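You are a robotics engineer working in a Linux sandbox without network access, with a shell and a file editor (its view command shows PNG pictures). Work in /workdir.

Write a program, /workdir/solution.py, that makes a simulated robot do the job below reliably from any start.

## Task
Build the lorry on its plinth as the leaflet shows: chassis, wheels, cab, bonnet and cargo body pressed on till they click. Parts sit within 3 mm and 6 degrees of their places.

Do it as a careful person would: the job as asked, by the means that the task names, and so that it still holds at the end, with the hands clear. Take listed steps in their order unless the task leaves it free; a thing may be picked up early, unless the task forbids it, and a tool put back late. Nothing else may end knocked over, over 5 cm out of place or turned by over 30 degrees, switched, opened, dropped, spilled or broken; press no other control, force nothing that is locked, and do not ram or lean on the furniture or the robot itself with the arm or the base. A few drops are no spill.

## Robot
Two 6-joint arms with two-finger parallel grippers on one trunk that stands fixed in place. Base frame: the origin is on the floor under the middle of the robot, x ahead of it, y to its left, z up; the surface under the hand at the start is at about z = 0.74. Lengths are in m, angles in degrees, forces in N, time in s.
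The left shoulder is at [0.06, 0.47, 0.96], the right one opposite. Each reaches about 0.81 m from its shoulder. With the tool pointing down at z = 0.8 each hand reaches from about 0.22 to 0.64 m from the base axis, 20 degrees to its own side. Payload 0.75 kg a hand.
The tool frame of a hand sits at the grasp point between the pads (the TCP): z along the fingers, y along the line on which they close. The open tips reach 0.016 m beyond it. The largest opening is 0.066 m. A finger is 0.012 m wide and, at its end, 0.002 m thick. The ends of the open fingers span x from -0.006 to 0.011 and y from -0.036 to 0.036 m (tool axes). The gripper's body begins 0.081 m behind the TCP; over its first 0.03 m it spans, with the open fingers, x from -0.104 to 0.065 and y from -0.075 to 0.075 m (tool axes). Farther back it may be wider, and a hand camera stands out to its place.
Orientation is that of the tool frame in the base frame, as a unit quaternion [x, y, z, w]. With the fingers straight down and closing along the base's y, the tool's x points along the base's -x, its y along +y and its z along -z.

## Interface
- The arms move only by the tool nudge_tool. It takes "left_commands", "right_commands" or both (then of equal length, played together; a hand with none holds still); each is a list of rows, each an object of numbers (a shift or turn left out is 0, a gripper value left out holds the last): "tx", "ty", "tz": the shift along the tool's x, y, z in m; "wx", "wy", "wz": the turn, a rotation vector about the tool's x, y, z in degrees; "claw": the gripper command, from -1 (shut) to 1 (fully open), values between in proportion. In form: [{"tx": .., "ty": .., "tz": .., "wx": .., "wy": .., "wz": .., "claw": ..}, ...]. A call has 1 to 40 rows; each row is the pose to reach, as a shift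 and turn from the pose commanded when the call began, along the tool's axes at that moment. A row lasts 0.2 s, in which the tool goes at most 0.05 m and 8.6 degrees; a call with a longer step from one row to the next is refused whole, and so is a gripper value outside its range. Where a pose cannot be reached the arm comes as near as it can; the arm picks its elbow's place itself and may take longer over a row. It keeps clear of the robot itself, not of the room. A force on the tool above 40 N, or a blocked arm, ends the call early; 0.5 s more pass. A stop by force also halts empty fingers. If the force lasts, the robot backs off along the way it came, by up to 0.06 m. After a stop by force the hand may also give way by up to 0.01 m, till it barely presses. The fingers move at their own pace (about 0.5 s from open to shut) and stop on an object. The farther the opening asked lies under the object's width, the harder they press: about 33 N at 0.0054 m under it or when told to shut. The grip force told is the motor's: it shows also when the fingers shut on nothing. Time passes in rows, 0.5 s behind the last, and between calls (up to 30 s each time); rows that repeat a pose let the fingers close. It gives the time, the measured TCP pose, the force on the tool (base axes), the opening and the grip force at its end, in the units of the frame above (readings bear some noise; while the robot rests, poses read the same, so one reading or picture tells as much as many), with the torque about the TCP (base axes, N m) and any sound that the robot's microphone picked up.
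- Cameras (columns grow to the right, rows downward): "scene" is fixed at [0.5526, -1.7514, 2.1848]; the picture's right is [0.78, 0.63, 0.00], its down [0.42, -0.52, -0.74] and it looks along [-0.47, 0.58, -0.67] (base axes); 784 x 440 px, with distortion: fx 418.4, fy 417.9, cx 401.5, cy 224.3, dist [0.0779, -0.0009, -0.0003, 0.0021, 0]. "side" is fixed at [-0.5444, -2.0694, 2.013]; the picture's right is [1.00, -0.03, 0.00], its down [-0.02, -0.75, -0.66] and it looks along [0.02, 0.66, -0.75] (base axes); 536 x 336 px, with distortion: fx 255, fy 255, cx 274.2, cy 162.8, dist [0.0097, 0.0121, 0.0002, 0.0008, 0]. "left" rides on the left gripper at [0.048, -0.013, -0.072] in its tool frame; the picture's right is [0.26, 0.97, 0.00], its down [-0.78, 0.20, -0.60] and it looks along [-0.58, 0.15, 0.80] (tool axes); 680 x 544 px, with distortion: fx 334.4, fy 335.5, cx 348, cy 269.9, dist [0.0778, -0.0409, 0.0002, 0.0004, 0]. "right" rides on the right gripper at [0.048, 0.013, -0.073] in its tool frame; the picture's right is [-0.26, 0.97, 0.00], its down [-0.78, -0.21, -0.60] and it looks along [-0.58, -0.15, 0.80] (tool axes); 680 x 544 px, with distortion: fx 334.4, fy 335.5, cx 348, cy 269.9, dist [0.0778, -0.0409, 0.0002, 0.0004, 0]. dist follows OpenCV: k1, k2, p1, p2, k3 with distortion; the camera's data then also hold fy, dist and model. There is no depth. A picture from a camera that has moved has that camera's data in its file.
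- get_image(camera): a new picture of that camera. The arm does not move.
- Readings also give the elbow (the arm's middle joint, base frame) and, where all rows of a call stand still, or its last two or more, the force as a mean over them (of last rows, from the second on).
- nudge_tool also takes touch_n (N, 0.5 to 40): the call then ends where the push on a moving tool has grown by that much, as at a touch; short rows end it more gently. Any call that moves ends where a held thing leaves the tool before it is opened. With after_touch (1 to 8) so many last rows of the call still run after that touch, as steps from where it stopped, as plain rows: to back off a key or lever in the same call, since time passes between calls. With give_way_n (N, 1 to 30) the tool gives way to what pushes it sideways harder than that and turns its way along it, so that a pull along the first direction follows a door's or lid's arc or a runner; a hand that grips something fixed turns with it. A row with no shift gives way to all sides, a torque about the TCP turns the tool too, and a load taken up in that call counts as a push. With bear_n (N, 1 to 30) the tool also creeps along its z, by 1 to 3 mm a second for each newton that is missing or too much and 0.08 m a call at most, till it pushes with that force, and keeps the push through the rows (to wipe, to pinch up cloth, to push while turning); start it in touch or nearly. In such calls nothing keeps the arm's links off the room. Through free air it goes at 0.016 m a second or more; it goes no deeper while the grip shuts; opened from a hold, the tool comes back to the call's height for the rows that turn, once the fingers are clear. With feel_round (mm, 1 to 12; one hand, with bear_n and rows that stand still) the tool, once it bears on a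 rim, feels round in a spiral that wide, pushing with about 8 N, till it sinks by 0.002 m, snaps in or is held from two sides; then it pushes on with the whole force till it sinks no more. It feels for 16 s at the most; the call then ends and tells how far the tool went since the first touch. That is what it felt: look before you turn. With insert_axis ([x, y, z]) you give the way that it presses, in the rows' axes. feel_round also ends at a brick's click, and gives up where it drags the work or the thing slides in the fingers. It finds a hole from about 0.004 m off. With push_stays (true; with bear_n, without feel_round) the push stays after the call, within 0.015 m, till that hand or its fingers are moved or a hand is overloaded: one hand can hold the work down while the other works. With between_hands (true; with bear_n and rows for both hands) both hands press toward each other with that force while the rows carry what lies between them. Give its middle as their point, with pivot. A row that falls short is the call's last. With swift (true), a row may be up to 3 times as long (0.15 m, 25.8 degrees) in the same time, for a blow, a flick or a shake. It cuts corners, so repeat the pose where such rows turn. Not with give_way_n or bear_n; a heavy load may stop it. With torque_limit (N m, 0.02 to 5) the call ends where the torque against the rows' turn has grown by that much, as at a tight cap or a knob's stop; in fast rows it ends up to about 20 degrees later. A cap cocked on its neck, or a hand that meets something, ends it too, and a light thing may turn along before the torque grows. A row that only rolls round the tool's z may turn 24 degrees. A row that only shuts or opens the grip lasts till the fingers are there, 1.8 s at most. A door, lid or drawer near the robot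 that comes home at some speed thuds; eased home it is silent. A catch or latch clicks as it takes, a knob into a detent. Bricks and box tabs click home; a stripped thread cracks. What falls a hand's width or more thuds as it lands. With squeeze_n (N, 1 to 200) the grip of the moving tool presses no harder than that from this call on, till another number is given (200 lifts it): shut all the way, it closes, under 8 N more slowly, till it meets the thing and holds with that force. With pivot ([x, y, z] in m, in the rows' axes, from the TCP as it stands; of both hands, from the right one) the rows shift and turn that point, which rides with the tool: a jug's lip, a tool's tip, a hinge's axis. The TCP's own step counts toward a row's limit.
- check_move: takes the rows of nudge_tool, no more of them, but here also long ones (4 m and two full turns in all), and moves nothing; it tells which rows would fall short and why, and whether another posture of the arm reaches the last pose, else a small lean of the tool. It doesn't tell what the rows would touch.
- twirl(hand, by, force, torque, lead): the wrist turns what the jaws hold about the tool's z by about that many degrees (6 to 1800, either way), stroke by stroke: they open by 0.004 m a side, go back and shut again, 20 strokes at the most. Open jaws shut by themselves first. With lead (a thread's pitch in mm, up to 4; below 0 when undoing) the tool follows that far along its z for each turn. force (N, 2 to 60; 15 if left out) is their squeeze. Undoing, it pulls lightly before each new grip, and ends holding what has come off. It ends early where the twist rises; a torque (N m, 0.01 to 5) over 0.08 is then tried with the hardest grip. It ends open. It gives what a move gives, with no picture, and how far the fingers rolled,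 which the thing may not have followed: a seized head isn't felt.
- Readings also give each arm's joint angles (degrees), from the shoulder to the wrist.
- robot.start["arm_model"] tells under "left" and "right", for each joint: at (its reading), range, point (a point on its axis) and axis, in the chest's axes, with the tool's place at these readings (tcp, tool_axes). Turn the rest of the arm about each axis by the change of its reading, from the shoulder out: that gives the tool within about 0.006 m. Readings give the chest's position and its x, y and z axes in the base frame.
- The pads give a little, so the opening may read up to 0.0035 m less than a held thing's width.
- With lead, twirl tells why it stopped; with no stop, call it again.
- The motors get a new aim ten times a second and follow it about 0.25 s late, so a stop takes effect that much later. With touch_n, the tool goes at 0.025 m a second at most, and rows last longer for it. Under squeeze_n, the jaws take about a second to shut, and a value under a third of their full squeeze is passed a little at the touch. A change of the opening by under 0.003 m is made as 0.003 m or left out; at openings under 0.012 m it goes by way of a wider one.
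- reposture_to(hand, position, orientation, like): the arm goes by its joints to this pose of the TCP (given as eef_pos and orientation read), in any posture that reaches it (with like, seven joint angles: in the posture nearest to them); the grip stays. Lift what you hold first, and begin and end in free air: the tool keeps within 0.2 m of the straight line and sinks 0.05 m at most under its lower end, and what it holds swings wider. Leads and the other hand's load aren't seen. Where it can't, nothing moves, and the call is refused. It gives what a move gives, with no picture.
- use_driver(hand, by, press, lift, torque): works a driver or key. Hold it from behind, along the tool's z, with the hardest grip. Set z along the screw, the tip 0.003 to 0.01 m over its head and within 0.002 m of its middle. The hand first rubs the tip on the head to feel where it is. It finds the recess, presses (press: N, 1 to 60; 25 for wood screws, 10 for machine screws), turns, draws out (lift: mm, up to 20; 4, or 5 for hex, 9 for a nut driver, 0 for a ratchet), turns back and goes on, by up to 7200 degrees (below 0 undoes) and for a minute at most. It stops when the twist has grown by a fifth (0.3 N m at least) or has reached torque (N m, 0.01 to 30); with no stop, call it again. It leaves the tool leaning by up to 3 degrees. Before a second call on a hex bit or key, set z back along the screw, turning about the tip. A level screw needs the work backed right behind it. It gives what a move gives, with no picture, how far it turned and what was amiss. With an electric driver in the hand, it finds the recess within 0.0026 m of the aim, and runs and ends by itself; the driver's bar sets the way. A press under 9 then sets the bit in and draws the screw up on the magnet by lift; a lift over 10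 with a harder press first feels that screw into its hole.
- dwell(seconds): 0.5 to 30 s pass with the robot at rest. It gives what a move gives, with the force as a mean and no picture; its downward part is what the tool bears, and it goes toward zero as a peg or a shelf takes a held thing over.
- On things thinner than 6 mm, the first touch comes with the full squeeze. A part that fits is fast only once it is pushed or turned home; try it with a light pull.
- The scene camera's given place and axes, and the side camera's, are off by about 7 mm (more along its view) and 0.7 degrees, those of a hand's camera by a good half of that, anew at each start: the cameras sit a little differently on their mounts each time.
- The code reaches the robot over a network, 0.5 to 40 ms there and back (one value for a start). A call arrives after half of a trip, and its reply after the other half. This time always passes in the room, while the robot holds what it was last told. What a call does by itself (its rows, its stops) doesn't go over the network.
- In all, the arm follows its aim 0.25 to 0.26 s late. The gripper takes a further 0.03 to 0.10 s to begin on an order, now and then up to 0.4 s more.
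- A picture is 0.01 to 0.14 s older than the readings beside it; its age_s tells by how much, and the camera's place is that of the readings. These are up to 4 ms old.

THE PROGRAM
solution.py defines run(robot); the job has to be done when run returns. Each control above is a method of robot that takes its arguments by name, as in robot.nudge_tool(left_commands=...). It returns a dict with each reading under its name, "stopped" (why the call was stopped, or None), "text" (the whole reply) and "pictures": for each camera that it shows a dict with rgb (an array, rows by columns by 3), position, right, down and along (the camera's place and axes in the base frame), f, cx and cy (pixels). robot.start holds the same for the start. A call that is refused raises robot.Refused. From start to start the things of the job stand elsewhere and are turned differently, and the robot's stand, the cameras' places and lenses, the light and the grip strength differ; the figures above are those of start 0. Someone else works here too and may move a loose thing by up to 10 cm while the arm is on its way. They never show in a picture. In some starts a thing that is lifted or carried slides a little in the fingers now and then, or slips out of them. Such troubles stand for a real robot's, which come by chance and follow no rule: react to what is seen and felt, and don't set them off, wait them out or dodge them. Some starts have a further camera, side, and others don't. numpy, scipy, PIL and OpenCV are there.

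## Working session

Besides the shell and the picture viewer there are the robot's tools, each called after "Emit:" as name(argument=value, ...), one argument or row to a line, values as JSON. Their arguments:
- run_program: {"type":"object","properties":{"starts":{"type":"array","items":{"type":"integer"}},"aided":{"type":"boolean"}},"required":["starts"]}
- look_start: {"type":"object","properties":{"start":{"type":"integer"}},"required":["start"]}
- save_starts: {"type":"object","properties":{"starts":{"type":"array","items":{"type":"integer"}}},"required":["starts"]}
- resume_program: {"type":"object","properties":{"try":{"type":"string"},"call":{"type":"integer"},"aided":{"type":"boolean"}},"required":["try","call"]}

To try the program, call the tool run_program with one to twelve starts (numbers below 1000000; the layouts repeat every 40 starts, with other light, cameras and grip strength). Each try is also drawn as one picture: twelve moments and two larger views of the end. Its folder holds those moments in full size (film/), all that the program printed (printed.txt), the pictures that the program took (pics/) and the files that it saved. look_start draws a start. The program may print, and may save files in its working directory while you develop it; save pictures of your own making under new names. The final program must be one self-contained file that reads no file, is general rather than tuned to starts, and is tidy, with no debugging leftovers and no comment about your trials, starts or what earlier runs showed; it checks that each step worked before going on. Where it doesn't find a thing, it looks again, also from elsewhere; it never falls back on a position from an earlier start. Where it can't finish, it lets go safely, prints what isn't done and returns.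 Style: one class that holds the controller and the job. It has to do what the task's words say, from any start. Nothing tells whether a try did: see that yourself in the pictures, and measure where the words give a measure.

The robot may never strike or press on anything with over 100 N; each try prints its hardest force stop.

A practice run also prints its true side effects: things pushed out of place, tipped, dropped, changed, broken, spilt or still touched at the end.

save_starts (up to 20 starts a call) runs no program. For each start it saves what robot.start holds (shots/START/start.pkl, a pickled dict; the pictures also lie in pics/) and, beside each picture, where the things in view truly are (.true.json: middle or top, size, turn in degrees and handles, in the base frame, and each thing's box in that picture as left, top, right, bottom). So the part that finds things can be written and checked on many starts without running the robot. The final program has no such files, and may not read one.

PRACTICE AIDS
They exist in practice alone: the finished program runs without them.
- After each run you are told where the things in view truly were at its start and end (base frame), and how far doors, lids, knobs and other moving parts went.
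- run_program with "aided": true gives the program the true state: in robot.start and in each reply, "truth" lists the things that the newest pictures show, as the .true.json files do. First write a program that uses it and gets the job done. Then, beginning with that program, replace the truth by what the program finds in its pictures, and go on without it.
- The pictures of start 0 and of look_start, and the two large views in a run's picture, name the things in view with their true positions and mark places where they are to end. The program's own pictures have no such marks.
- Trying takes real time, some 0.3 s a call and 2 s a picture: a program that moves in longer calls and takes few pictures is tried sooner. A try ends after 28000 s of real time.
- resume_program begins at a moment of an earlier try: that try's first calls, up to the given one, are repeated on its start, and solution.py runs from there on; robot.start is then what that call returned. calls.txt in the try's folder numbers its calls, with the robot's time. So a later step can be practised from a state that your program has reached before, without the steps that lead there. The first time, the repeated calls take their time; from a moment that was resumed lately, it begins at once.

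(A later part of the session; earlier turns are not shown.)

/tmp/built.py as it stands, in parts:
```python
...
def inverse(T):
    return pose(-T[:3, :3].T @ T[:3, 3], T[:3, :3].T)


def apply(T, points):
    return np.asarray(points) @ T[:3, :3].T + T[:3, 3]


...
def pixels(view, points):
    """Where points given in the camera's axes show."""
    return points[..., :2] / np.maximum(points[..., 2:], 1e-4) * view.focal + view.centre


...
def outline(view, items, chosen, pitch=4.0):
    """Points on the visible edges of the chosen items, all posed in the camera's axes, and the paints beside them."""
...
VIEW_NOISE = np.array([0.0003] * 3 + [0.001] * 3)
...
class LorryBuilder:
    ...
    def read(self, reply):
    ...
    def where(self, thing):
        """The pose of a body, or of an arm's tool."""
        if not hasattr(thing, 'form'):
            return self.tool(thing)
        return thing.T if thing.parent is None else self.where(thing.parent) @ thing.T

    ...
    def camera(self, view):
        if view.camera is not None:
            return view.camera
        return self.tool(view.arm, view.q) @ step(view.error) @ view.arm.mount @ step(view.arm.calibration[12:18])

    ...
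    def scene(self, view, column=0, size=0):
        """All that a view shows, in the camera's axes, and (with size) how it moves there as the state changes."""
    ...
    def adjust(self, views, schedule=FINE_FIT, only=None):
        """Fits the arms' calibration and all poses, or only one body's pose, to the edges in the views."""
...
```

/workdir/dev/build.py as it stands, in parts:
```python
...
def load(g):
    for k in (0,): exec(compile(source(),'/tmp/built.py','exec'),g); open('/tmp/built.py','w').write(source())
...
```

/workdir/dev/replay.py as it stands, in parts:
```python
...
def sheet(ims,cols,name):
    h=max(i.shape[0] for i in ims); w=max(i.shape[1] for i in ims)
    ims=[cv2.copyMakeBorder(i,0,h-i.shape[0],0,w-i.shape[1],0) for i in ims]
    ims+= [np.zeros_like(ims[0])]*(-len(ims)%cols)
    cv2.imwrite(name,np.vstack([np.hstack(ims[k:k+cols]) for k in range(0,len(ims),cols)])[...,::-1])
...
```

```bash
cd /workdir; cat > /tmp/q2.py <<'E'
import pickle,numpy as np,glob,re,os
np.set_printoptions(precision=3,suppress=True,linewidth=200)
from scipy.spatial.transform import Rotation as R
for d in sorted(glob.glob('/workdir/runs/0*_start*')):
    if not os.path.exists(d+'/log.txt'): continue
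    L=open(d+'/log.txt').read().splitlines()
    plans=[l for l in L if ': plan ' in l]
    hits=[i for i,l in enumerate(L) if 'held thing left' in l and l.startswith('  #')]
    for i in hits:
        before=[l for l in L[:i] if ': plan ' in l]
        print(d.split('/')[-1],len(before),'of',len(plans),before[-1][:40] if before else '', '|',L[i][:60],re.findall(r'stopped in row \d+|heard: \w+',L[i]), [re.findall(r'heard: .*',l) for l in L[i+1:i+6] if 'heard' in l], [l[l.index('judge'):][:70] for l in L[i:i+60] if 'judge' in l][:1])
E
python3 /tmp/q2.py; ls runs | cut -d_ -f1 | uniq -c | tr '\n' ' '
```

```text
012_start6 0 of 0  |   #41 nudge_ l n13 [ -18.  -154.   -22.1] F[ 0.6 -1.   0. ]  ['heard: thud', 'stopped in row 6'] [] []
013_start24 8 of 10   887 4 wheel: plan right 7.2 regrasp Tr |   #459 nudge_ r n31 [-10.2 -59.5 -15.8] F[ 0.5 -1.1  0.8] w0 ['stopped in row 11'] [] ['judge wheel found True sure False at [ 483.9 -526.9  766.5] up [9. 5. ']
013_start3 1 of 1    93 0 chassis: plan left 0.3 regrasp F |   #96 nudge_ l n3 [-11.2  -3.3  28.7] F[ 0.8 -3.5  0.9] w4.8 ['stopped in row 3'] [] ['judge chassis found False sure False at [ 94.9 109.7 763.5] up [-0. -5']
013_start36 9 of 10  1177 2 wheel: plan left 3.3 regrasp Fal |   #510 nudge_ l n12 [ -66.9 -159.3   20.5] F[0.3 0.2 0.1] w0 ['stopped in row 7'] [] ['judge wheel found True sure False at [537.6  90.2 781.1] up [9. 4. 0.]']
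017_start13 1 of 14    96 0 chassis: plan left 0.7 regrasp F |   #55 nudge_ l n24 [  -5.7 -174.3  -21.4] F[-0.1 -1.1 -2.7]  ['heard: thud', 'stopped in row 5'] [] ['judge chassis found True sure False at [475.9 211.2 763.8] up [-0.  0.']
017_start5 3 of 12   311 2 wheel: plan left 0.4 regrasp Fal |   #225 nudge_ l n20 [335.5 -93.   48.2] F[-0.8  0.3  1.3] w0 ['stopped in row 17'] [] ['judge wheel found True sure False at [477.1 244.3 757.6] up [  0.  -0.']
017_start5 10 of 12  1520 4 wheel: plan right 1.3 regrasp Fa |   #1337 nudge_ r n5 [ 13.1   2.2 -27.7] F[ 0.5  0.5 -1.3] w6 ['stopped in row 5'] [] ['judge wheel found True sure False at [ 486.1 -536.1  766.4] up [ 9.  5']
017_start5 12 of 12  1956 4 wheel: plan right 2.0 regrasp Fa |   #1758 nudge_ r n34 [510.7  58.3 245. ] F[-0.8 -0.9 -1.8] w ['stopped in row 4'] [] []
024_start2 1 of 3    94 0 chassis: plan left 0.4 regrasp F |   #55 nudge_ l n13 [  -1.9 -162.4  -32.1] F[ 1.8 -1.6  0.2]  ['heard: thud', 'stopped in row 6'] [] ['judge chassis found True sure False at [407.4 212.4 763.9] up [ 0.  0.']
024_start2 2 of 3   211 0 chassis: plan left 0.4 regrasp F |   #95 nudge_ l n13 [  5.1 160.7 -29.3] F[ 0.3 -1.1  1.4] w0. ['stopped in row 12'] [] ['judge chassis found False sure False at [397.4  67.2 775.2] up [-0.  5']
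024_start24 3 of 14   334 15 cargo: plan left 2.0 regrasp Fa |   #231 nudge_ l n18 [-207.4  173.3   73.3] F[-2.3  6.1 -1.1] ['stopped in row 5'] [] ['judge cargo found True sure False at [ 347.5 -133.9  772.1] up [ 0. -0']
025_start24 1 of 7   198 0 chassis: plan left 0.7 regrasp F |   #98 nudge_ l n13 [ 10.9 171.4 -27.8] F[ 0.3 -0.8 -0.3] w0. ['stopped in row 5'] [] ['judge chassis found True sure False at [468.9 217.5 763.9] up [-0.  0.']
025_start27 2 of 4   191 7 cab: plan left 6.6 regrasp False |   #126 nudge_ r n5 [-1.4  2.6 25.4] F[-1.1 -0.1  1. ] w66.0  ['stopped in row 5'] [] ['judge cab found False sure False at [ 361.6 -217.2 1017.8] up [ 5. -8.']
026_start16 2 of 7   192 7 cab: plan left 1.4 regrasp False |   #126 nudge_ l n18 [272.2 145.9  64. ] F[-5.7  1.1 -0.9] w0 ['heard: thud', 'stopped in row 6'] [] ['judge cab found True sure False at [629.9 334.8 787.5] up [ 0.  0. 10.']
027_start13 2 of 2   193 1 wheel: plan left 0.7 regrasp Fal |   #119 nudge_ l n20 [337.3 -15.3  56.8] F[ 1.3 -1.7 -0.5] w0 ['stopped in row 20'] [['heard: thud']] ['judge wheel found True sure False at [516.3  70.2 777.7] up [9. 5. 1.]']
027_start27 1 of 4   100 0 chassis: plan left 0.8 regrasp F |   #57 nudge_ l n14 [ -3.  190.  -25.2] F[ 1.  -1.9  0.7] w0. ['heard: thud', 'stopped in row 7'] [] ['judge chassis found True sure False at [462.8 183.7 763.8] up [ 0.  0.']
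      1 002       1 004       1 005       1 006       1 007       1 008       1 009      12 010       3 011       4 012      12 013       3 014       4 015       3 016       8 017       1 018       1 019       2 020       1 021       2 022       3 023       9 024       9 025       6 026       6 027 
```

```bash
cd /workdir; f() { sed 's/head pan[^|]*//' | cut -c1-${1:-190}; }; sed -n '/ 751 4 wheel: plan/,/1247 4 wheel: result/p' runs/027_start11/log.txt | grep -vE "^  #.*nudge_ [lr] n[0-9]+ .*g0 *$" | grep -v "#.*n[2345] .*g3[23] $" | f 230 | head -90
```

```text
  751 4 wheel: plan right 1.8 regrasp False hands 0 [-9.7  0.   7.9] [  0.  112.5   0. ]
  look [85] tool [ 0.2  0.2 -0.1] plinth [-0.  0. -0.] righ:0.19/488 whee:0.05/295 whee:0.11/215
  759 4 wheel: SETBACK RuntimeError('the wheel is not where it was') 
    at attempt><lambda>>fit>seize>clasp>fail
  look [86] tool [-0.5  2.2 -0.7] plinth [-0.1  0.   0. ] righ:0.22/545 wind:0.66/135 carg:0.24/265 whee:0.10/243 tail:0.44/93
  look [87] tool [ 0.3 -0.9  0.6] plinth [-0.2  0.7  0.1] righ:0.20/622 plin:0.63/929 cab:0.55/97 bonn:0.33/93 stee:0.52/91 roof:0.19/148 carg:0.11/269 drum:0.05/68 drum:0.18/73 whee:0.69/214 tail:0.43/91
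  look [88] tool [-1.2 -2.9 -1.7] plinth [ 0.1 -0.  -0. ] righ:0.24/672 wind:0.70/214 roof:0.21/73 carg:0.12/548 whee:0.66/268 tail:0.50/133
  794 4 wheel: judge wheel found True sure False at [ 477.7 -371.   770.9] up [9. 4. 0.] | 652(c630 s0.48 n579) 353(c341 s0.43 n622) 334(c89 s0.66 n668) 244(c84 s0.60 n550) 
  look [89] tool [-0.1  3.3  0.3] plinth [-0.  0. -0.] righ:0.17/486 wind:0.72/180 whee:0.63/292 tail:0.44/78
  look [90] tool [ 0.7 -1.   0.3] plinth [-0.1  0.1  0. ] left:0.68/46 righ:0.17/918 plin:0.63/400 bonn:0.29/113 wind:0.75/84 roof:0.23/174 drum:0.05/69 drum:0.17/85 whee:0.68/292 tail:0.42/124
  look [91] tool [-0.8 -4.  -0.1] plinth [ 0.  0. -0.] righ:0.09/575 whee:0.66/464
  833 4 wheel: judge wheel found True sure True at [ 477.6 -370.9  771.3] up [ 9.  5. -0.] | 1780(c1934 s0.48 n930) 1202(c1259 s0.48 n979) 56(c269 s0.24 n923) -90(c54 s0.20 n1145) 
  833 4 wheel: plan right 1.8 regrasp False hands 0 [ 9.7 -0.   7.9] [-149.7   -0.   100. ]
  look [92] tool [-0.3 -0.3  1.5] plinth [ 0.  0. -0.] righ:0.13/539 whee:0.48/290
  look [93] tool [-0.1 -0.1  0.3] plinth [ 0.  0. -0.] righ:0.14/553 whee:0.46/318
  look [94] tool [-0.1 -0.   0.1] plinth [0. 0. 0.] righ:0.13/573 whee:0.40/369
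  #530 nudge_ r n22 [338.  120.9 121.4] F[-3.5 -2.3 -0.1] w51.7 g33 
  look [95] tool [-0.1  1.6 -0.5] plinth [-0.8 -0.5  0.2] hand [ 0.2  0.  -0.4  0.  -0.8 -0. ] righ:0.07/183 plin:0.60/471 whee:0.50/352 roof:0.09/389 drum:0.07/145
  look [96, 97] tool [-0.6  0.5 -0.1] plinth [ 0.2 -0.9  0.1] hand [-0.1  0.   0.3  0.   0.4  0. ] righ:0.08/407 plin:0.57/1485 whee:0.51/652 roof:0.09/497 carg:0.11/291 drum:0.06/204 drum:0.18/51
  look [98, 99] tool [-0.2  0.1 -0.3] plinth [-0.2 -0.2  0.1] hand [-0.  -0.   0.   0.   0.1  0. ] righ:0.07/336 plin:0.56/1429 whee:0.49/593 roof:0.08/446 carg:0.11/263 drum:0.05/178
  882 4 wheel: before [-1.3  1.  17.3] [ 0.   0.3 -0.2]
  creep e10 n43 (left/aside/press) 14.6/1.0/0 13.7/0.4/0 11.4/0.1/0 9.2/0.3/0 9.1/0.4/3 8.9/0.4/3 8.9/0.5/3 8.3/1.0/3 8.2/0.9/2 6.7/0.7/0 4.6/0.7/2 3.0/1.3/1 1.8/1.9/2 -0.1/2.7/3 -1.3/2.9/4
  916 4 wheel: search wheel from 0.31 [ 0.8 -0.3 -0. ] [-0.1 -6.4 -1.3]
  look [100, 101] tool [ 0.7 -0.6 -0.1] plinth [0.9 2.6 1.1] hand [-1.7  0.4 -0.8  1.1  7.3  0.5] righ:0.07/374 plin:0.49/1364 whee:0.44/620 roof:0.08/409 carg:0.11/183 drum:0.06/128
  916 4 wheel: crept [ 0.1 -0.   4.8] [-1.8 -6.  -0.8]
  #593 nudge_ r n6 [-20.7  13.  -10. ] F[-2.2 -1.7 -0.5] w51.2 g32 
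  look [102, 103] tool [-1.2  0.4 -0.4] plinth [ 0.   0.2 -0. ] hand [ 0.1 -0.1  0.3  0.2 -1.  -0.2] righ:0.07/336 plin:0.55/1352 whee:0.46/671 roof:0.08/437 carg:0.09/242 drum:0.06/168
  #597 nudge_ r n5 [ 5.1 -0.   0.9] F[-3.7 -3.7 -0.6] w51.2 g31 
  look [104, 105] tool [ 0.  -0.2 -0.1] plinth [-0.   0.2 -0. ] hand [-0.1 -0.1  0.1  0.1  0.   0.1] righ:0.07/386 plin:0.55/1315 whee:0.45/666 roof:0.08/440 carg:0.11/200 drum:0.06/167
  926 4 wheel: before [-0.1 -0.  16.6] [-0.3  0.  -0.1]
  creep e10 n58 (left/aside/press) 13.0/0.4/0 9.4/0.4/0 9.3/0.6/3 9.2/0.6/4 9.1/0.6/4 8.7/1.3/2 7.7/2.5/2 7.7/2.4/2 7.7/2.3/4 7.6/2.3/4 4.9/2.1/1 2.5/3.0/1 2.0/3.3/5 0.2/3.9/6 -1.0/4.4/7
  971 4 wheel: search wheel from 0.20 [ 0.9 -0.   0.6] [ -0.6 -12.4  -0.9]
  971 4 wheel: search plinth from 0.30 [-0.4  0.1 -0.2] [ 0.  -0.   0.9]
  look [106, 107] tool [ 1.9 -1.1 -0.3] plinth [1.2 3.1 1.5] hand [-2.6  0.   0.2  0.6 12.4  1.1] righ:0.06/378 plin:0.44/1249 chas:0.39/1029 whee:0.38/659 roof:0.08/422 carg:0.09/182 drum:0.08/115
  971 4 wheel: crept [-0.7  0.6  5.1] [ -2.8 -11.1   0.1]
  #664 nudge_ l n2 [0. 0. 0.] F[0.3 0.7 0.8] w0.0 g26 
  #665 nudge_ l n40 [ -54.    76.7 -191.6] F[1.9 0.1 1.5] w0.0 g26 
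  #666 nudge_ l n20 [-130.3  150.3  164.7] F[ 3.7 -1.5 -0.5] w0.0 g26 
  look [108] tool [-0.1  0.4 -0.6] plinth [0.8 1.5 0. ] left:0.67/53 righ:0.06/129 plin:0.60/474 whee:0.33/113 whee:0.30/286 roof:0.07/70 drum:0.12/77
  #669 nudge_ l n5 [-23.3   0.9  18.4] F[-2.   1.8  1. ] w0.0 g25 
  #670 nudge_ l n3 [ 0.4 -0.  -0. ] F[-0.5  0.5  0.6] w0.0 g26 
  #671 nudge_ l n3 [ 0.2 -0.3 -0.1] F[ 0.5 -0.9 -0.4] w0.0 g26 
  look [109] tool [0.1 0.1 0.2] plinth [ 0.2  0.3 -0.1] left:0.63/41 righ:0.06/106 plin:0.66/598 whee:0.32/365 drum:0.11/48
  #674 nudge_ l n3 [-3.1  0.   2.2] F[-1.1  0.2  0.4] w0.0 g26 
  #675 nudge_ l n3 [-0.   0.   0.1] F[-2.5  0.8  2.5] w0.0 g26 
  #676 nudge_ l n3 [ 0.  -0.1 -0. ] F[-2.2  0.6  1. ] w0.0 g26 
  #677 nudge_ l n3 [-26.4   8.1  11.2] F[ 3.1 -1.3 11.4] w0.0 g25 
  #678 nudge_ l n3 [-9.5 -0.8  1.9] F[ 0.6 -0.2 14. ] w0.0 g25 
  #679 nudge_ l n3 [-11.2   2.9   4. ] F[ 3.3 -1.7 20.4] w0.0 g26 
  #680 nudge_ l n3 [-5.2 -0.1  1.2] F[ 3.3 -2.4 22.4] w0.0 g26 
  #681 nudge_ r n3 [12.7  3.1 -4.5] F[ 2.4 -7.  -2.3] w50.6 g29 
  #682 nudge_ r n3 [  6.7 -19.3   8.1] F[ -5.  -23.    7.6] w50.6 g30 
  #683 nudge_ r n3 [12.3 -5.1 -3.3] F[ -3.6 -24.2   5.8] w50.6 g30 
  #684 nudge_ r n3 [  7.3 -11.1   1. ] F[ -2.4 -25.8   8.6] w50.6 g29 
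  #685 nudge_ r n3 [ 9.4 -9.3 -0.4] F[  5.3 -17.7  10.8] w50.6 g29 
  #686 nudge_ r n6 [-47.4  52.   -9.5] F[ 2.7 -2.1  2.9] w50.6 g29 
  look [110] tool [-0.9 -0.   0.3] plinth [ 0.2  1.4 -0. ] hand [ 0.  -0.  -0.1 -0.  -0.3 -0.1] righ:0.06/198 plin:0.61/404 whee:0.49/444 roof:0.08/330 drum:0.08/64
  look [111] tool [-0.2 -0.  -0.1] plinth [-0. -0. -0.] righ:0.12/336 plin:0.62/927 whee:0.56/349 wind:0.09/107 roof:0.08/302 drum:0.08/147 tail:0.22/49
  #693 nudge_ l n5 [ 49.5 -11.4 -23.3] F[-0.2 -0.1 -0.3] w0.0 g26 
  #694 nudge_ l n3 [ 4.8 -0.4 -3.6] F[ 1.  -0.7 -0.9] w0.0 g26 
  #695 nudge_ l n5 [ 22.   -0.3 -16.7] F[ 0.4  0.4 -0.7] w0.0 g26 
  #696 nudge_ l n23 [-114.9  164.9 -452.7] F[1.9 0.6 1.2] w0.0 g26 
  look [112] tool [ 0.5 -0.2 -0.7] plinth [ 1.1 -0.8 -0.2] left:0.76/125 righ:0.09/137 plin:0.66/1293 whee:0.61/246 cab:0.65/246 stee:0.54/59 roof:0.07/179
  look [113] tool [-0.1 -1.4 -0.3] plinth [-0. -0.  0.] left:0.60/118 righ:0.08/297 plin:0.59/1371 whee:0.38/62 whee:0.65/267 roof:0.08/243 carg:0.12/253 drum:0.07/106 drum:0.05/97 whee:0.03/135 tail:0.19/41
  look [114] tool [-1.5  0.4  0.6] plinth [ 0.  -0.1  0. ] left:0.70/59 righ:0.08/294 plin:0.59/2004 whee:0.62/255 roof:0.11/358 carg:0.08/166 drum:0.07/70
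 1080 4 wheel: result [ 1.9  8.4 12.1] score 0.62 click False 
 1080 4 wheel: SETBACK RuntimeError('the wheel is not seated') 
    at attempt><lambda>>fit>confirm>fail
 1092 4 wheel: plan right 3.9 regrasp False hands 0 [12.5  0.  -0.4] [  -0. -105.   -0.]
  look [115] tool [ 0.2 -1.   0.4] plinth [-0.1 -0.  -0. ] plin:0.53/1226 whee:0.43/475 radi:0.51/79 cab:0.55/251 bonn:0.50/258 stee:0.47/74
  look [116] tool [ 0.  -0.4  0.2] plinth [-0.1 -0.  -0. ] plin:0.48/1338 whee:0.37/563 radi:0.50/84 cab:0.53/219 bonn:0.51/265 stee:0.40/62
  look [117] tool [-0.3 -0.4  0.2] plinth [-0.1 -0.   0. ] plin:0.47/1381 whee:0.39/629 radi:0.47/89 cab:0.56/175 bonn:0.53/225
  #723 nudge_ r n5 [ 24.6  -0.9 -11.9] F[-2.3 -1.4  0.2] w51.9 g33 heard: pop
  #724 nudge_ r n11 [-14.2  -2.2  -4.2] F[-1.5 -0.2 -1.5] w51.9 g33 
  look [118] tool [ 0.4  0.1 -0.5] plinth [-0.6  0.8 -0.2] hand [ 0.3  0.   0.2  0.  -0.8  0.2] plin:0.55/821 whee:0.45/631 radi:0.45/69 engi:0.43/52 cab:0.57/203 bonn:0.53/302 stee:0.41/63
 1123 4 wheel: search wheel from 0.40 [0. 0. 0.] [0. 0. 0.]
  look [119, 120] tool [ 1.7 -0.2 -0.2] plinth [ 0.  -1.5 -0.2] hand [-0.8  0.1  1.3 -0.   0.8  0. ] left:0.75/106 righ:0.11/82 plin:0.53/1746 whee:0.40/838 radi:0.43/79 engi:0.35/62 cab:0.54/209 bonn:0.53/303 stee:0.40/68 roof:0.
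  look [121, 122] tool [-0.5 -0.4  0.3] plinth [ 0. -0. -0.] hand [-0.  0.  0.  0. -0.  0.] left:0.76/114 righ:0.08/127 plin:0.51/1803 whee:0.39/821 radi:0.46/67 cab:0.57/188 bonn:0.56/291 stee:0.47/56 roof:0.07/104 whee:0.11/96
 1128 4 wheel: before [-0.2 -0.3 15.5] [-0.1 -0.2  0.1]
  creep e10 n21 (left/aside/press) 13.8/0.4/0 12.9/0.4/0 12.6/0.9/0 11.8/0.6/0 11.7/0.6/1 10.4/0.2/0 10.3/0.2/1 8.9/0.1/0 8.6/0.2/0 7.3/0.4/0 6.2/0.1/0 4.9/0.5/0 3.8/0.0/0 2.2/0.3/0 0.9/0.6/0 0.1/0.2/0 -0.3/1.0/1 -0.7/1.3/1 -0.8/1
 1146 4 wheel: search wheel from 0.39 [0. 0. 0.] [0. 0. 0.]
  look [123, 124] tool [0.5 0.3 0.2] plinth [0.3 0.2 0. ] hand [ 0.1 -0.1 -0.2 -0.1 -1.1 -0.1] left:0.76/105 righ:0.08/136 plin:0.45/1714 whee:0.38/498 whee:0.39/754 radi:0.44/62 cab:0.49/194 bonn:0.58/309 stee:0.46/69 roof:0.08/4
 1146 4 wheel: crept [-1.5  1.   1.2] [-0.2 -0.5  0.2]
  #761 nudge_ l n2 [0. 0. 0.] F[-0.8  0.5 -0.4] w0.0 g26 
  #762 nudge_ l n19 [-45.7  18.1  88.8] F[-2.1  1.6 -0.6] w0.0 g26 
  look [125] tool [ 1.5  1.8 -2. ] plinth [-0. -0.  0.] righ:0.08/155 plin:0.39/1017 chas:0.40/976 whee:0.29/262 whee:0.38/204 roof:0.09/105 carg:0.07/56
  #765 nudge_ l n5 [ 13.3 -15.8  23.5] F[-2.2  2.2 -0.5] w0.0 g26 
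  #766 nudge_ l n3 [-0.   0.4 -0.2] F[ 3.3 -1.5  0.1] w0.0 g26 
  #767 nudge_ l n3 [-0.  -0.1 -0. ] F[-1.8  1.4  0.1] w0.0 g26 
  #768 nudge_ l n3 [-0. -0. -0.] F[ 4.  -2.1  1.1] w0.0 g26 
```

```bash
cd /workdir; cat dev/ov.py; grep -nE "look \[(7[0-9]|8[0-5])" runs/027_start11/log.txt | sed -E 's/(look \[[0-9, ]+\]).*(righ:[0-9./]+).*/\1 \2/' | cut -c1-60; python3 dev/ov.py 027_start11 94 98 99 104 105 107
```

```text
import sys, cv2, numpy as np
# ov.py folder k1 k2 ... -> /tmp/ov.png
f=sys.argv[1]; ims=[cv2.imread(f'/workdir/runs/{f}/ov{int(k):03d}.jpg') for k in sys.argv[2:]]
while len(ims)%2 and len(ims)>1: ims.append(ims[0]*0)
cv2.imwrite('/tmp/ov.png', np.vstack([np.hstack(ims[i:i+2]) for i in range(0,len(ims),2)]))
277:  look [70] tool [ 0.4 -0.4 -0.4] plinth [-0.1  0.1 -0.1
287:  look [71] righ:0.73/317
289:  look [72] righ:0.73/324
291:  look [73] righ:0.72/338
295:  look [74] righ:0.03/115
298:  look [75, 76] righ:0.09/307
303:  look [77, 78] righ:0.09/310
306:  look [79, 80] righ:0.09/298
310:  look [81] righ:0.12/386
312:  look [82] righ:0.11/344
326:  look [83] righ:0.03/141
329:  look [84] righ:0.03/125
338:  look [85] righ:0.19/488
```

View /tmp/ov.png

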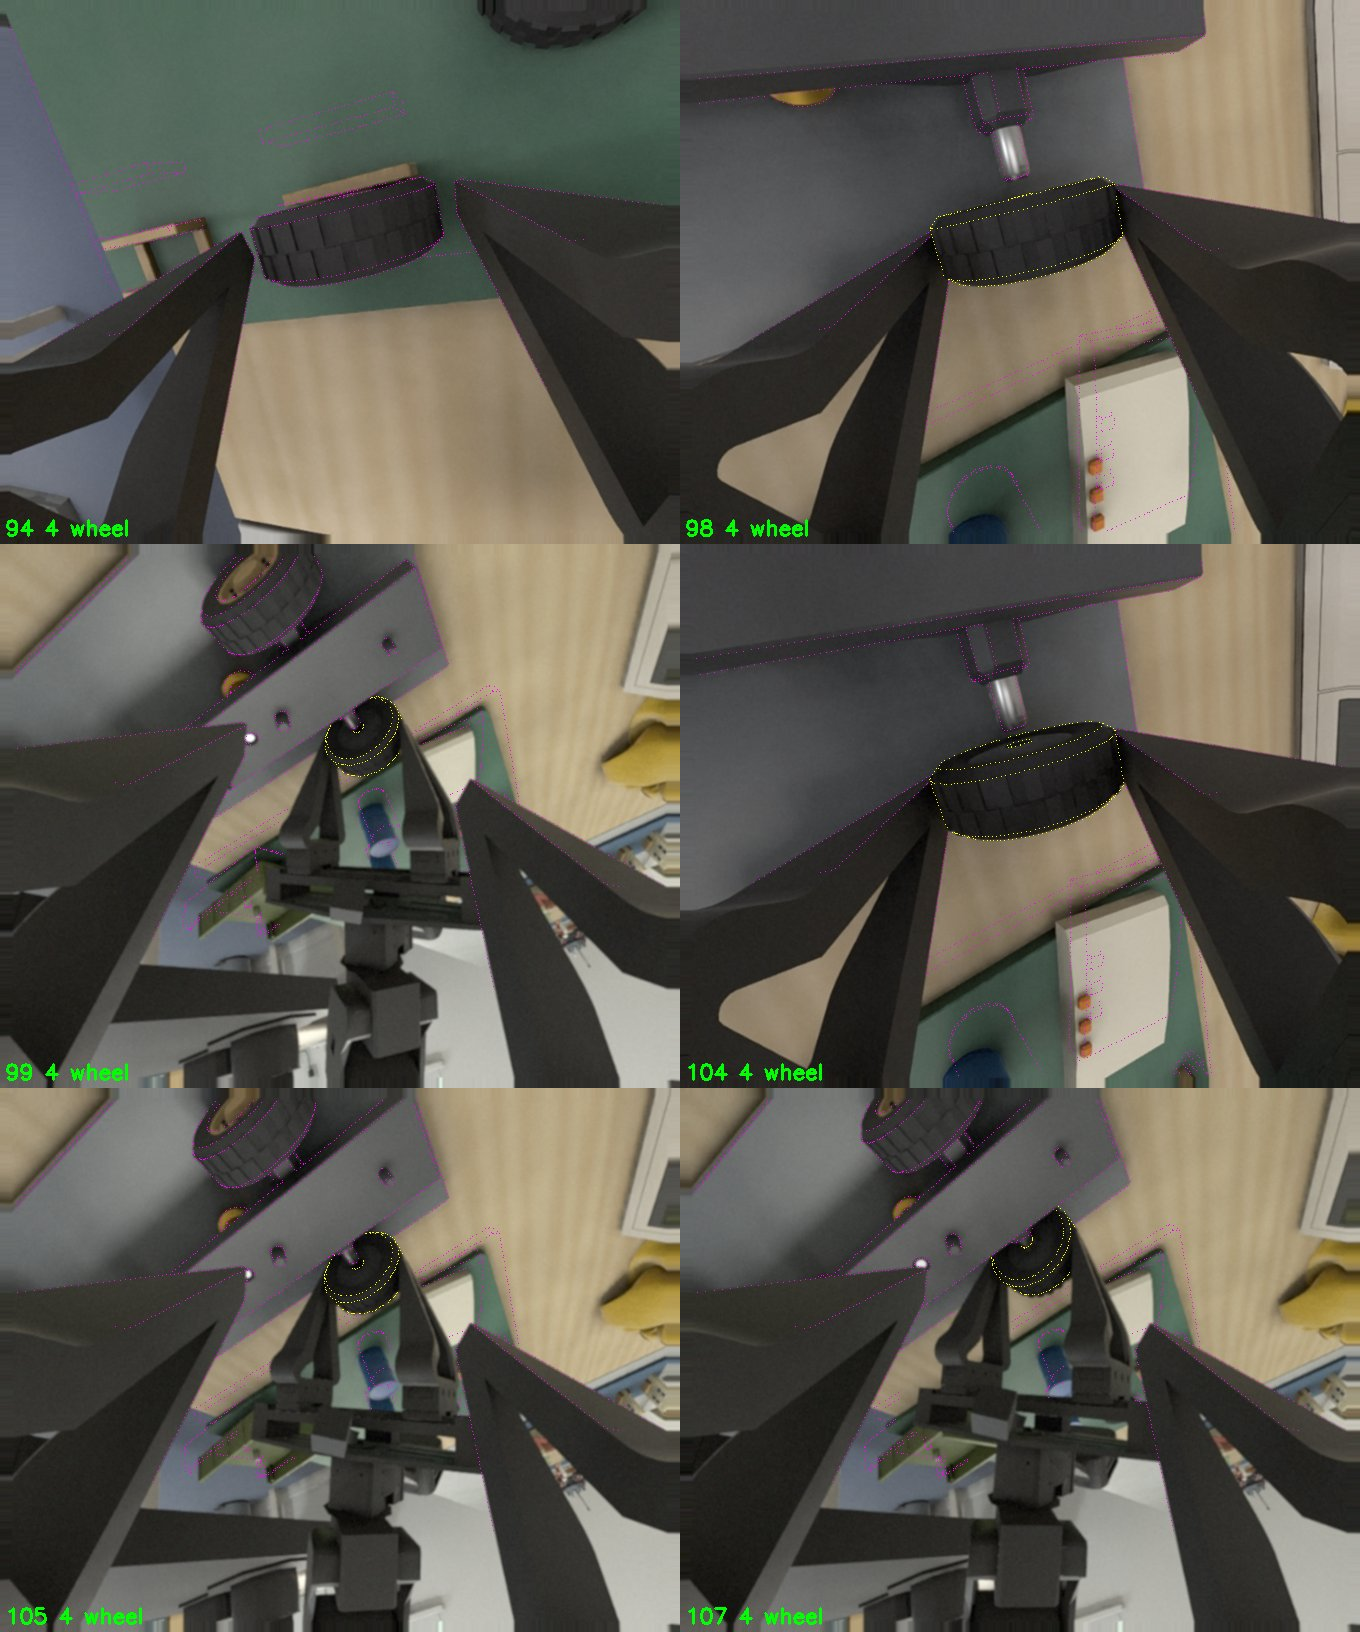

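```bash
cd /workdir; f() { sed 's/head pan[^|]*//' | cut -c1-${1:-190}; }; sed -n 283,296p runs/027_start11/log.txt | f 200; cat > /tmp/q3.py <<'E'
import pickle,numpy as np,sys
np.set_printoptions(precision=1,suppress=True,linewidth=200)
from scipy.spatial.transform import Rotation as R
c=pickle.load(open(f'/workdir/runs/{sys.argv[1]}/calls.pkl','rb')); a,b=int(sys.argv[2]),int(sys.argv[3])
for n,name,k,r in c:
    if a<=n<=b:
        for h in ('left','right'):
            if h+'_commands' in k or name=='dwell' and h==sys.argv[4]:
                print(n,name[:5],h[0],len(k.get(h+'_commands',[])),'t%.1f'%r['time'],np.array(r[h+'_eef_pos'])*1e3,R.from_quat(r[h+'_orientation']).as_matrix()[:,2]*100,'F',np.array(r[h+'_force']),'w%.1f'%(r[h+'_gripper_width']*1e3),r['stopped'] or '',*[l for l in r['text'].splitlines() if 'heard' in l])
E
grep -n "def mat_solids" -A22 src/b_parts.py; sed -n '/^STEPS/,/^PINCHES/p' src/b_parts.py
```

```text
  618 3 wheel: plan right 1.0 regrasp False hands 0 [ 9.7 -0.   7.9] [-149.7   -0.   100. ]
  #389 nudge_ l n20 [-265.2  176.9 -348.5] F[1.1 0.1 0.7] w63.4 g0 
  #390 nudge_ r n2 [0. 0. 0.] F[1.3 0.2 0.4] w65.9 g0 
  #391 nudge_ r n19 [-57.9  84.6 211. ] F[-0.7  0.2 -1.1] w65.9 g0 
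  look [71] tool [ 0.1 -0.2  0.4] plinth [-0.  0. -0.] righ:0.73/317 whee:0.50/329 whee:0.41/267
  #394 nudge_ r n5 [ 2.5  1.1 24. ] F[-0.5 -1.2 -0.3] w65.9 g0 
  look [72] tool [ 0.2  0.2 -0. ] plinth [-0.  0. -0.] righ:0.73/324 whee:0.54/318 whee:0.44/169
  #397 nudge_ r n4 [ 0.3  0.  20.3] F[-0.2  0.2 -0.7] w65.9 g0 
  look [73] tool [-0.1  0.1 -0.2] plinth [-0.  0. -0.] righ:0.72/338 whee:0.51/378 whee:0.34/77
  #400 nudge_ r n2 [0. 0. 0.] F[ 0.4 -0.4  0.3] w51.2 g33 
  #401 nudge_ r n5 [-25.2  -1.4 -10.5] F[0.9 2.8 0.4] w51.2 g33 
  #402 nudge_ r n24 [355.4  18.2 120.5] F[-0.4 -0.7 -0.9] w51.2 g33 
  look [74] tool [ 0.4  0.3 -0.5] plinth [ 0.   0.1 -0.1] hand [ 0.4  0.  -0.6  0.1 -0.4 -0.1] righ:0.03/115 plin:0.64/490 whee:0.55/354 carg:0.08/576
  #405 nudge_ l n2 [0. 0. 0.] F[ 0.2 -0.9 -0.2] w63.4 g0 
40:def mat_solids(side):
41-    """A parts mat with its wheel cradles and, on the right, the slotted holders."""
42-    solids = [prism('z', bevelled(span(165), span(165), 4.7, 4.7), 0, 8, 'mat')]
43-    for offset in (-1, 1):
44-        solids += [box(span(21, x), span(1.9, 128.2 * side + 11.7 * offset), (8, 25.4), 'stand') for x in CRADLES]
45-        solids += [box(span(2.8, x + 5.8 * offset), span(30, -18), (8, 16.7), 'stand') for x in HOLDERS if side < 0]
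46-    return solids
47-
48-
49-def furniture_solids():
50-    """From the left mat's middle: the table, the leaflet and the shirt at its back, and the wall at its side."""
51-    leaflet = prism('y', [(215, 0), (400, 0), (400, 275), (350, 275)], -1100, 325, 'cream')
52-    return ([box((-205, 450), (-1100, 325), (-30, 0), 'wood')], [leaflet, box((192, 400), (-50, 200), (0, 85), 'cream')],
53-            [box((-700, 450), (325, 600), (0, 900), 'cream')])
54-
55-
56-def kit_solids():
57-    kit = {}
58-    kit['plinth'] = [box(span(155), span(72), (0, 11.7), 'slate')]
59-    for x, radius in ((-34.8, 4.7), (40.4, 3.3)):
60-        kit['plinth'] += [rod('z', (x, 0), 10.7, 11.7, 16.3, 'brass', 8), rod('z', (x, 0), 7.9, 16.3, 48, 'brass')]
61-        kit['plinth'] += peg((x, 0), radius, 48, 57, 'steel')
62-    kit['chassis'] = [box((-138.4, 144), span(19.9), (14.2, 24), 'black'),
STEPS = [('chassis', (-1.7, 0, 33.8), 0, 9),
         ('wheel', (-99.8, 41.1, 41.4), -90, 12.2), ('wheel', (85.7, 41.1, 41.4), -90, 12.2),
         ('wheel', (-99.8, -41.1, 41.4), 90, 12.2), ('wheel', (85.7, -41.1, 41.4), 90, 12.2),
         ('radiator', (-132, 0, 57.8), 0, 8), ('engine', (-95.9, 0, 57.8), 0, 8), ('cab', (-30.7, 0, 57.8), 0, 8),
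         ('bonnet', (-96.8, 0, 51.8), 0, 50), ('steering', (-42.5, -20.9, 66.7), 0, 9),
         ('seat', (-18.9, -20.8, 66.7), 0, 9), ('seat', (-18.9, 20.8, 66.7), 0, 9), ('windscreen', (-56.2, 0, 91.8), 0, 10),
         ('roof', (-30.2, 0, 129.8), 0, 7), ('tank', (11.4, 0, 57.8), 0, 8), ('cargo', (85.4, 0, 57.8), 0, 8),
         ('drum', (50.4, 22, 73.7), 0, 10), ('drum', (50.4, -22, 73.7), 0, 10), ('wheel', (105.4, 0, 82.8), 0, 13),
         ('tailgate', (139.7, 0, 73.7), 0, 24)]
CARRIERS = [-1] + [0] * 8 + [7] * 5 + [0] * 2 + [15] * 4
ON_RIGHT_MAT = (3, 4, 12, 13, 15, 16, 17, 18, 19)
FINDING_ORDER = (1, 2, 3, 4, 12, 19, 0, 7, 8, 15, 13, 18, 16, 17, 14, 6, 5, 10, 11, 9)
# The steps whose parts come in a cradle or holder: the place on the mat and the turn about x.
STANDS = {1: ((-118.1, 128.2, 34), -90), 2: ((-28, 128.2, 34), -90), 3: ((-118.1, -128.2, 34), 90),
          4: ((-28, -128.2, 34), 90), 12: ((140.3, -18, 8), 0), 19: ((98.3, -18, 8), 0)}

# Where each part can be pinched: the point between the fingertips, the closing axis, the width and a cost.
PINCHES = dict(
```

```bash
cd /workdir; python3 /tmp/q3.py 027_start11 397 403 right; cat > /tmp/q4.py <<'E'
import pickle,numpy as np,sys
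np.set_printoptions(precision=1,suppress=True,linewidth=200)
from scipy.spatial.transform import Rotation as R
c=pickle.load(open(f'/workdir/runs/{sys.argv[1]}/calls.pkl','rb')); N=int(sys.argv[2])
for i,(n,name,k,r) in enumerate(c):
    if n==N:
      for h in ('left','right'):
        if h+'_commands' in k:
            p=c[i-1][3]; M=R.from_quat(p[h+'_orientation']).as_matrix()
            for j,row in enumerate(k[h+'_commands'][:int(sys.argv[3])]): print(j+1,(M@[row['tx'],row['ty'],row['tz']])*1e3,np.round([row['wx'],row['wy'],row['wz']]))
E
python3 /tmp/q4.py 027_start11 401 9; python3 /tmp/q4.py 027_start11 402 9; grep -E "judge wheel" runs/027_start11/log.txt | cut -c1-110 | head -5
```

```text
397 nudge r 4 t639.3 [ 382.6 -366.   784.7] [-13.7  37.6 -91.7] F [-0.2  0.2 -0.7] w65.9 
398 dwell r 0 t640.3 [ 382.7 -366.   784.7] [-13.7  37.6 -91.7] F [1.5 0.1 0.1] w65.9 
400 nudge r 2 t642.5 [ 382.8 -366.   784.9] [-13.6  37.7 -91.6] F [ 0.4 -0.4  0.3] w51.2 
401 nudge r 5 t644.1 [ 383.6 -389.7  786.3] [-13.4  37.8 -91.6] F [0.9 2.8 0.4] w51.2 
402 nudge r 24 t649.6 [383.5 -22.3 798.7] [-23.8  38.2 -89.3] F [-0.4 -0.7 -0.9] w51.2 
403 dwell r 0 t650.6 [383.6 -22.3 798.7] [-23.8  38.2 -89.3] F [ 0.  -0.2 -0.4] w51.2 
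1 [-1.6 -9.6  3.7] [-0.  0. -0.]
2 [ -0.9 -18.7   5.2] [-1. -0. -1.]
3 [ -1.  -27.8   5.1] [-1. -0. -1.]
4 [ -1.  -27.8   5.1] [-1. -0. -1.]
5 [  0.1 -27.3   0.2] [-0. -0. -0.]
1 [ 9.7  4.2 37.5] [-1.  0. -1.]
2 [10.   4.5 66.2] [-1.  0. -1.]
3 [ 7.9  3.7 94.9] [-1.  0. -1.]
4 [  3.3   2.1 123.2] [-1. -0. -1.]
5 [ 14.4  24.  113.5] [ 1.  0. -0.]
6 [ 25.8  45.9 114.9] [ 1. -0.  0.]
7 [ 35.4  69.3 116. ] [ 1. -0.  0.]
8 [ 43.2  94.  116.9] [ 1. -0.  1.]
9 [ 48.9 119.9 117.7] [2. 0. 1.]
  100 survey: judge wheel found True sure True at [438.4 458.5 773.9] up [  0. -10.   0.] | 909(c928 s0.47 n62
  100 survey: judge wheel found True sure True at [528.2 459.1 773.5] up [  0. -10.   0.] | 1019(c951 s0.51 n6
  100 survey: judge wheel found True sure True at [ 443.7 -359.5  774.2] up [ 0. 10. -0.] | 727(c602 s0.56 n47
  100 survey: judge wheel found True sure True at [ 533.7 -359.   774. ] up [ 0. 10. -0.] | 1285(c1071 s0.59 n
  100 survey: judge wheel found True sure True at [ 602.3 -300.3  757.6] up [ 0. -0. 10.] | 2219(c1681 s0.70 n
```

```bash
cd /workdir; cat dev/snap.py; sed -n '/kit\[.wheel.\]/,/kit\[.radiator/p' src/b_parts.py | head -20; sed -n "/kit\['chassis'\]/,/kit\['wheel'\]/p" src/b_parts.py; ls runs/027_start11/pics | head -5
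```

```text
"""offline: load a logged view (vNNN.pkl) with the state that the program had before it"""
from replay import *
_B={}
def load(folder,k):
    f=open(f'/workdir/runs/{folder}/views.pkl','rb')
    for _ in range(k): name,pic,snap,tag=pickle.load(f)
    files=sorted((p for p in glob.glob(f'/workdir/runs/{folder}/pics/*.png') if '/000_' not in p),key=lambda p:int(os.path.basename(p).split('_')[0]))
    pic['rgb']=cv2.imread(files[k-1])[...,::-1].copy()
    class R:
        start=snap['reply']
        def dwell(s,seconds): return s.start
        def get_image(s,camera): return {'pictures':{camera:pic}}
    if 'b' not in _B: _B['b']=LorryBuilder(R())
    b=_B['b']; b.robot=R(); b.read(R.start); b.bodies=[]; b.covariance=np.eye(48)
    for a in b.arms: a.held=None
    for kind,T,found,parent in snap['bodies']:
        x=b.add_body(kind); x.T,x.found=T.copy(),found; parent=2 if parent=='plinth' else parent; x.fitted=isinstance(parent,int); x.sure=found
        x.parent=None if parent is None else b.bodies[parent] if isinstance(parent,int) else getattr(b,parent)
        if parent in('left','right'): x.parent.held=x
    b.mats,b.plinth,b.parts=b.bodies[:2],b.bodies[2] if len(b.bodies)>2 else None,b.bodies[3:]
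    c=snap['cov']; c=c if len(c)==len(b.covariance) else np.insert(c,[18]*6+[36]*6,1e-6); b.covariance=np.float64(c); b.covariance=np.diag(b.covariance) if b.covariance.ndim==1 else b.covariance
    for a,c in zip(b.arms,snap['cal']): a.calibration=np.r_[c,np.zeros(24-len(c))]
    for _,T in b.furniture: T[:2,3]=b.mats[0].T[:2,3]
    arm=getattr(b,name)
    return b,arm,b.look([arm])[0],tag
    kit['wheel'] = [rod('z', (0, 0), 25.9, -6.6, 6.6, 'tyre'), rod('z', (0, 0), 15.2, 9, 9.15, 'tan'), hole((0, 0), 4, -9.1)]
    kit['wheel'] += mirrored([rod('z', (0, 0), 25.9, 6.6, 9.1, 'tyre', 23)], 'z')
    kit['radiator'] = [prism('x', bevelled(span(22), (0, 44.2), 6.1), -6.1, 6.1, 'tan'), rod('z', (0, 0), 2.9, 44, 46.8, 'steel'),
    kit['chassis'] = [box((-138.4, 144), span(19.9), (14.2, 24), 'black'),
                      box((-144, -138.4), span(43.7), (14.8, 22.8), 'black'), hole((-33, 0), 5.2, 24), hole((42, 0), 3.7, 24)]
    for x in (-98.1, 87.4):
        kit['chassis'] += [prism('y', bevelled(span(7, x), span(7, 7.6), 3.5, 3.5), -30.3, 30.3, 'black'),
                           rod('y', (x, 7.6), 3.3, -44.2, 44.2, 'steel')]
    for x, y, radius in ((-130.3, 12, 2.8), (-130.3, -12, 2.8), (-106.2, 0, 3.3), (-82.1, 0, 2.3), (-47.9, 0, 3.3),
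                         (-11.9, 0, 2.3), (13.1, 12, 2.8), (13.1, -12, 2.8), (62.1, 0, 3.3), (122.2, 0, 2.3)):
        kit['chassis'].append(rod('z', (x, y), radius, 24, 32, 'black', radius - 0.4))
    kit['wheel'] = [rod('z', (0, 0), 25.9, -6.6, 6.6, 'tyre'), rod('z', (0, 0), 15.2, 9, 9.15, 'tan'), hole((0, 0), 4, -9.1)]
000_left.json
000_left.png
000_right.json
000_right.png
000_scene.json
```

```bash
cd /workdir; cat > dev/zoom.py <<'E'
"""zoom.py folder index(part) k1 k2.. : crops round a part, raw and with the fitted outline (state of the NEXT view)"""
from snap import *
import pickle
folder,index=sys.argv[1],int(sys.argv[2]); ims=[]
for k in map(int,sys.argv[3:]):
    b,arm,view,tag=load(folder,k); view.noise=VIEW_NOISE/5; b.adjust([view]); body=b.parts[index]
    P=apply(inverse(b.camera(view))@b.where(body),np.vstack(body.form.corners)); uv=pixels(view,P); c=(uv.min(0)+uv.max(0))/2; h=np.ptp(uv,axis=0).max()/2*1.5+4
    size=440; s=size/(2*h); M=np.array([[s,0,-s*(c[0]-h)],[0,s,-s*(c[1]-h)]]); im=cv2.warpAffine(view.rgb,M,(size,size),flags=cv2.INTER_CUBIC)
    im=(255*np.clip(im/160,0,1)**0.6).astype(np.uint8); items,owners=b.scene(view)
    e=outline(view,items,[i for i,o in enumerate(owners) if o is not None],max(1.0,7/s))
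    for u,v in e.uv@M[:,:2].T+M[:,2]: cv2.circle(im,(int(round(u)),int(round(v))),1,(255,0,255),-1)
    cv2.putText(im,'%d %.2f'%(k,body.score),(5,20),0,0.6,(0,255,0),2); ims.append(im)
sheet(ims,3,'/tmp/ov.png')
E
dev/py zoom.py 027_start11 4 98 99 100 101 104 105 121 122 124
```

```text
(no output)
```

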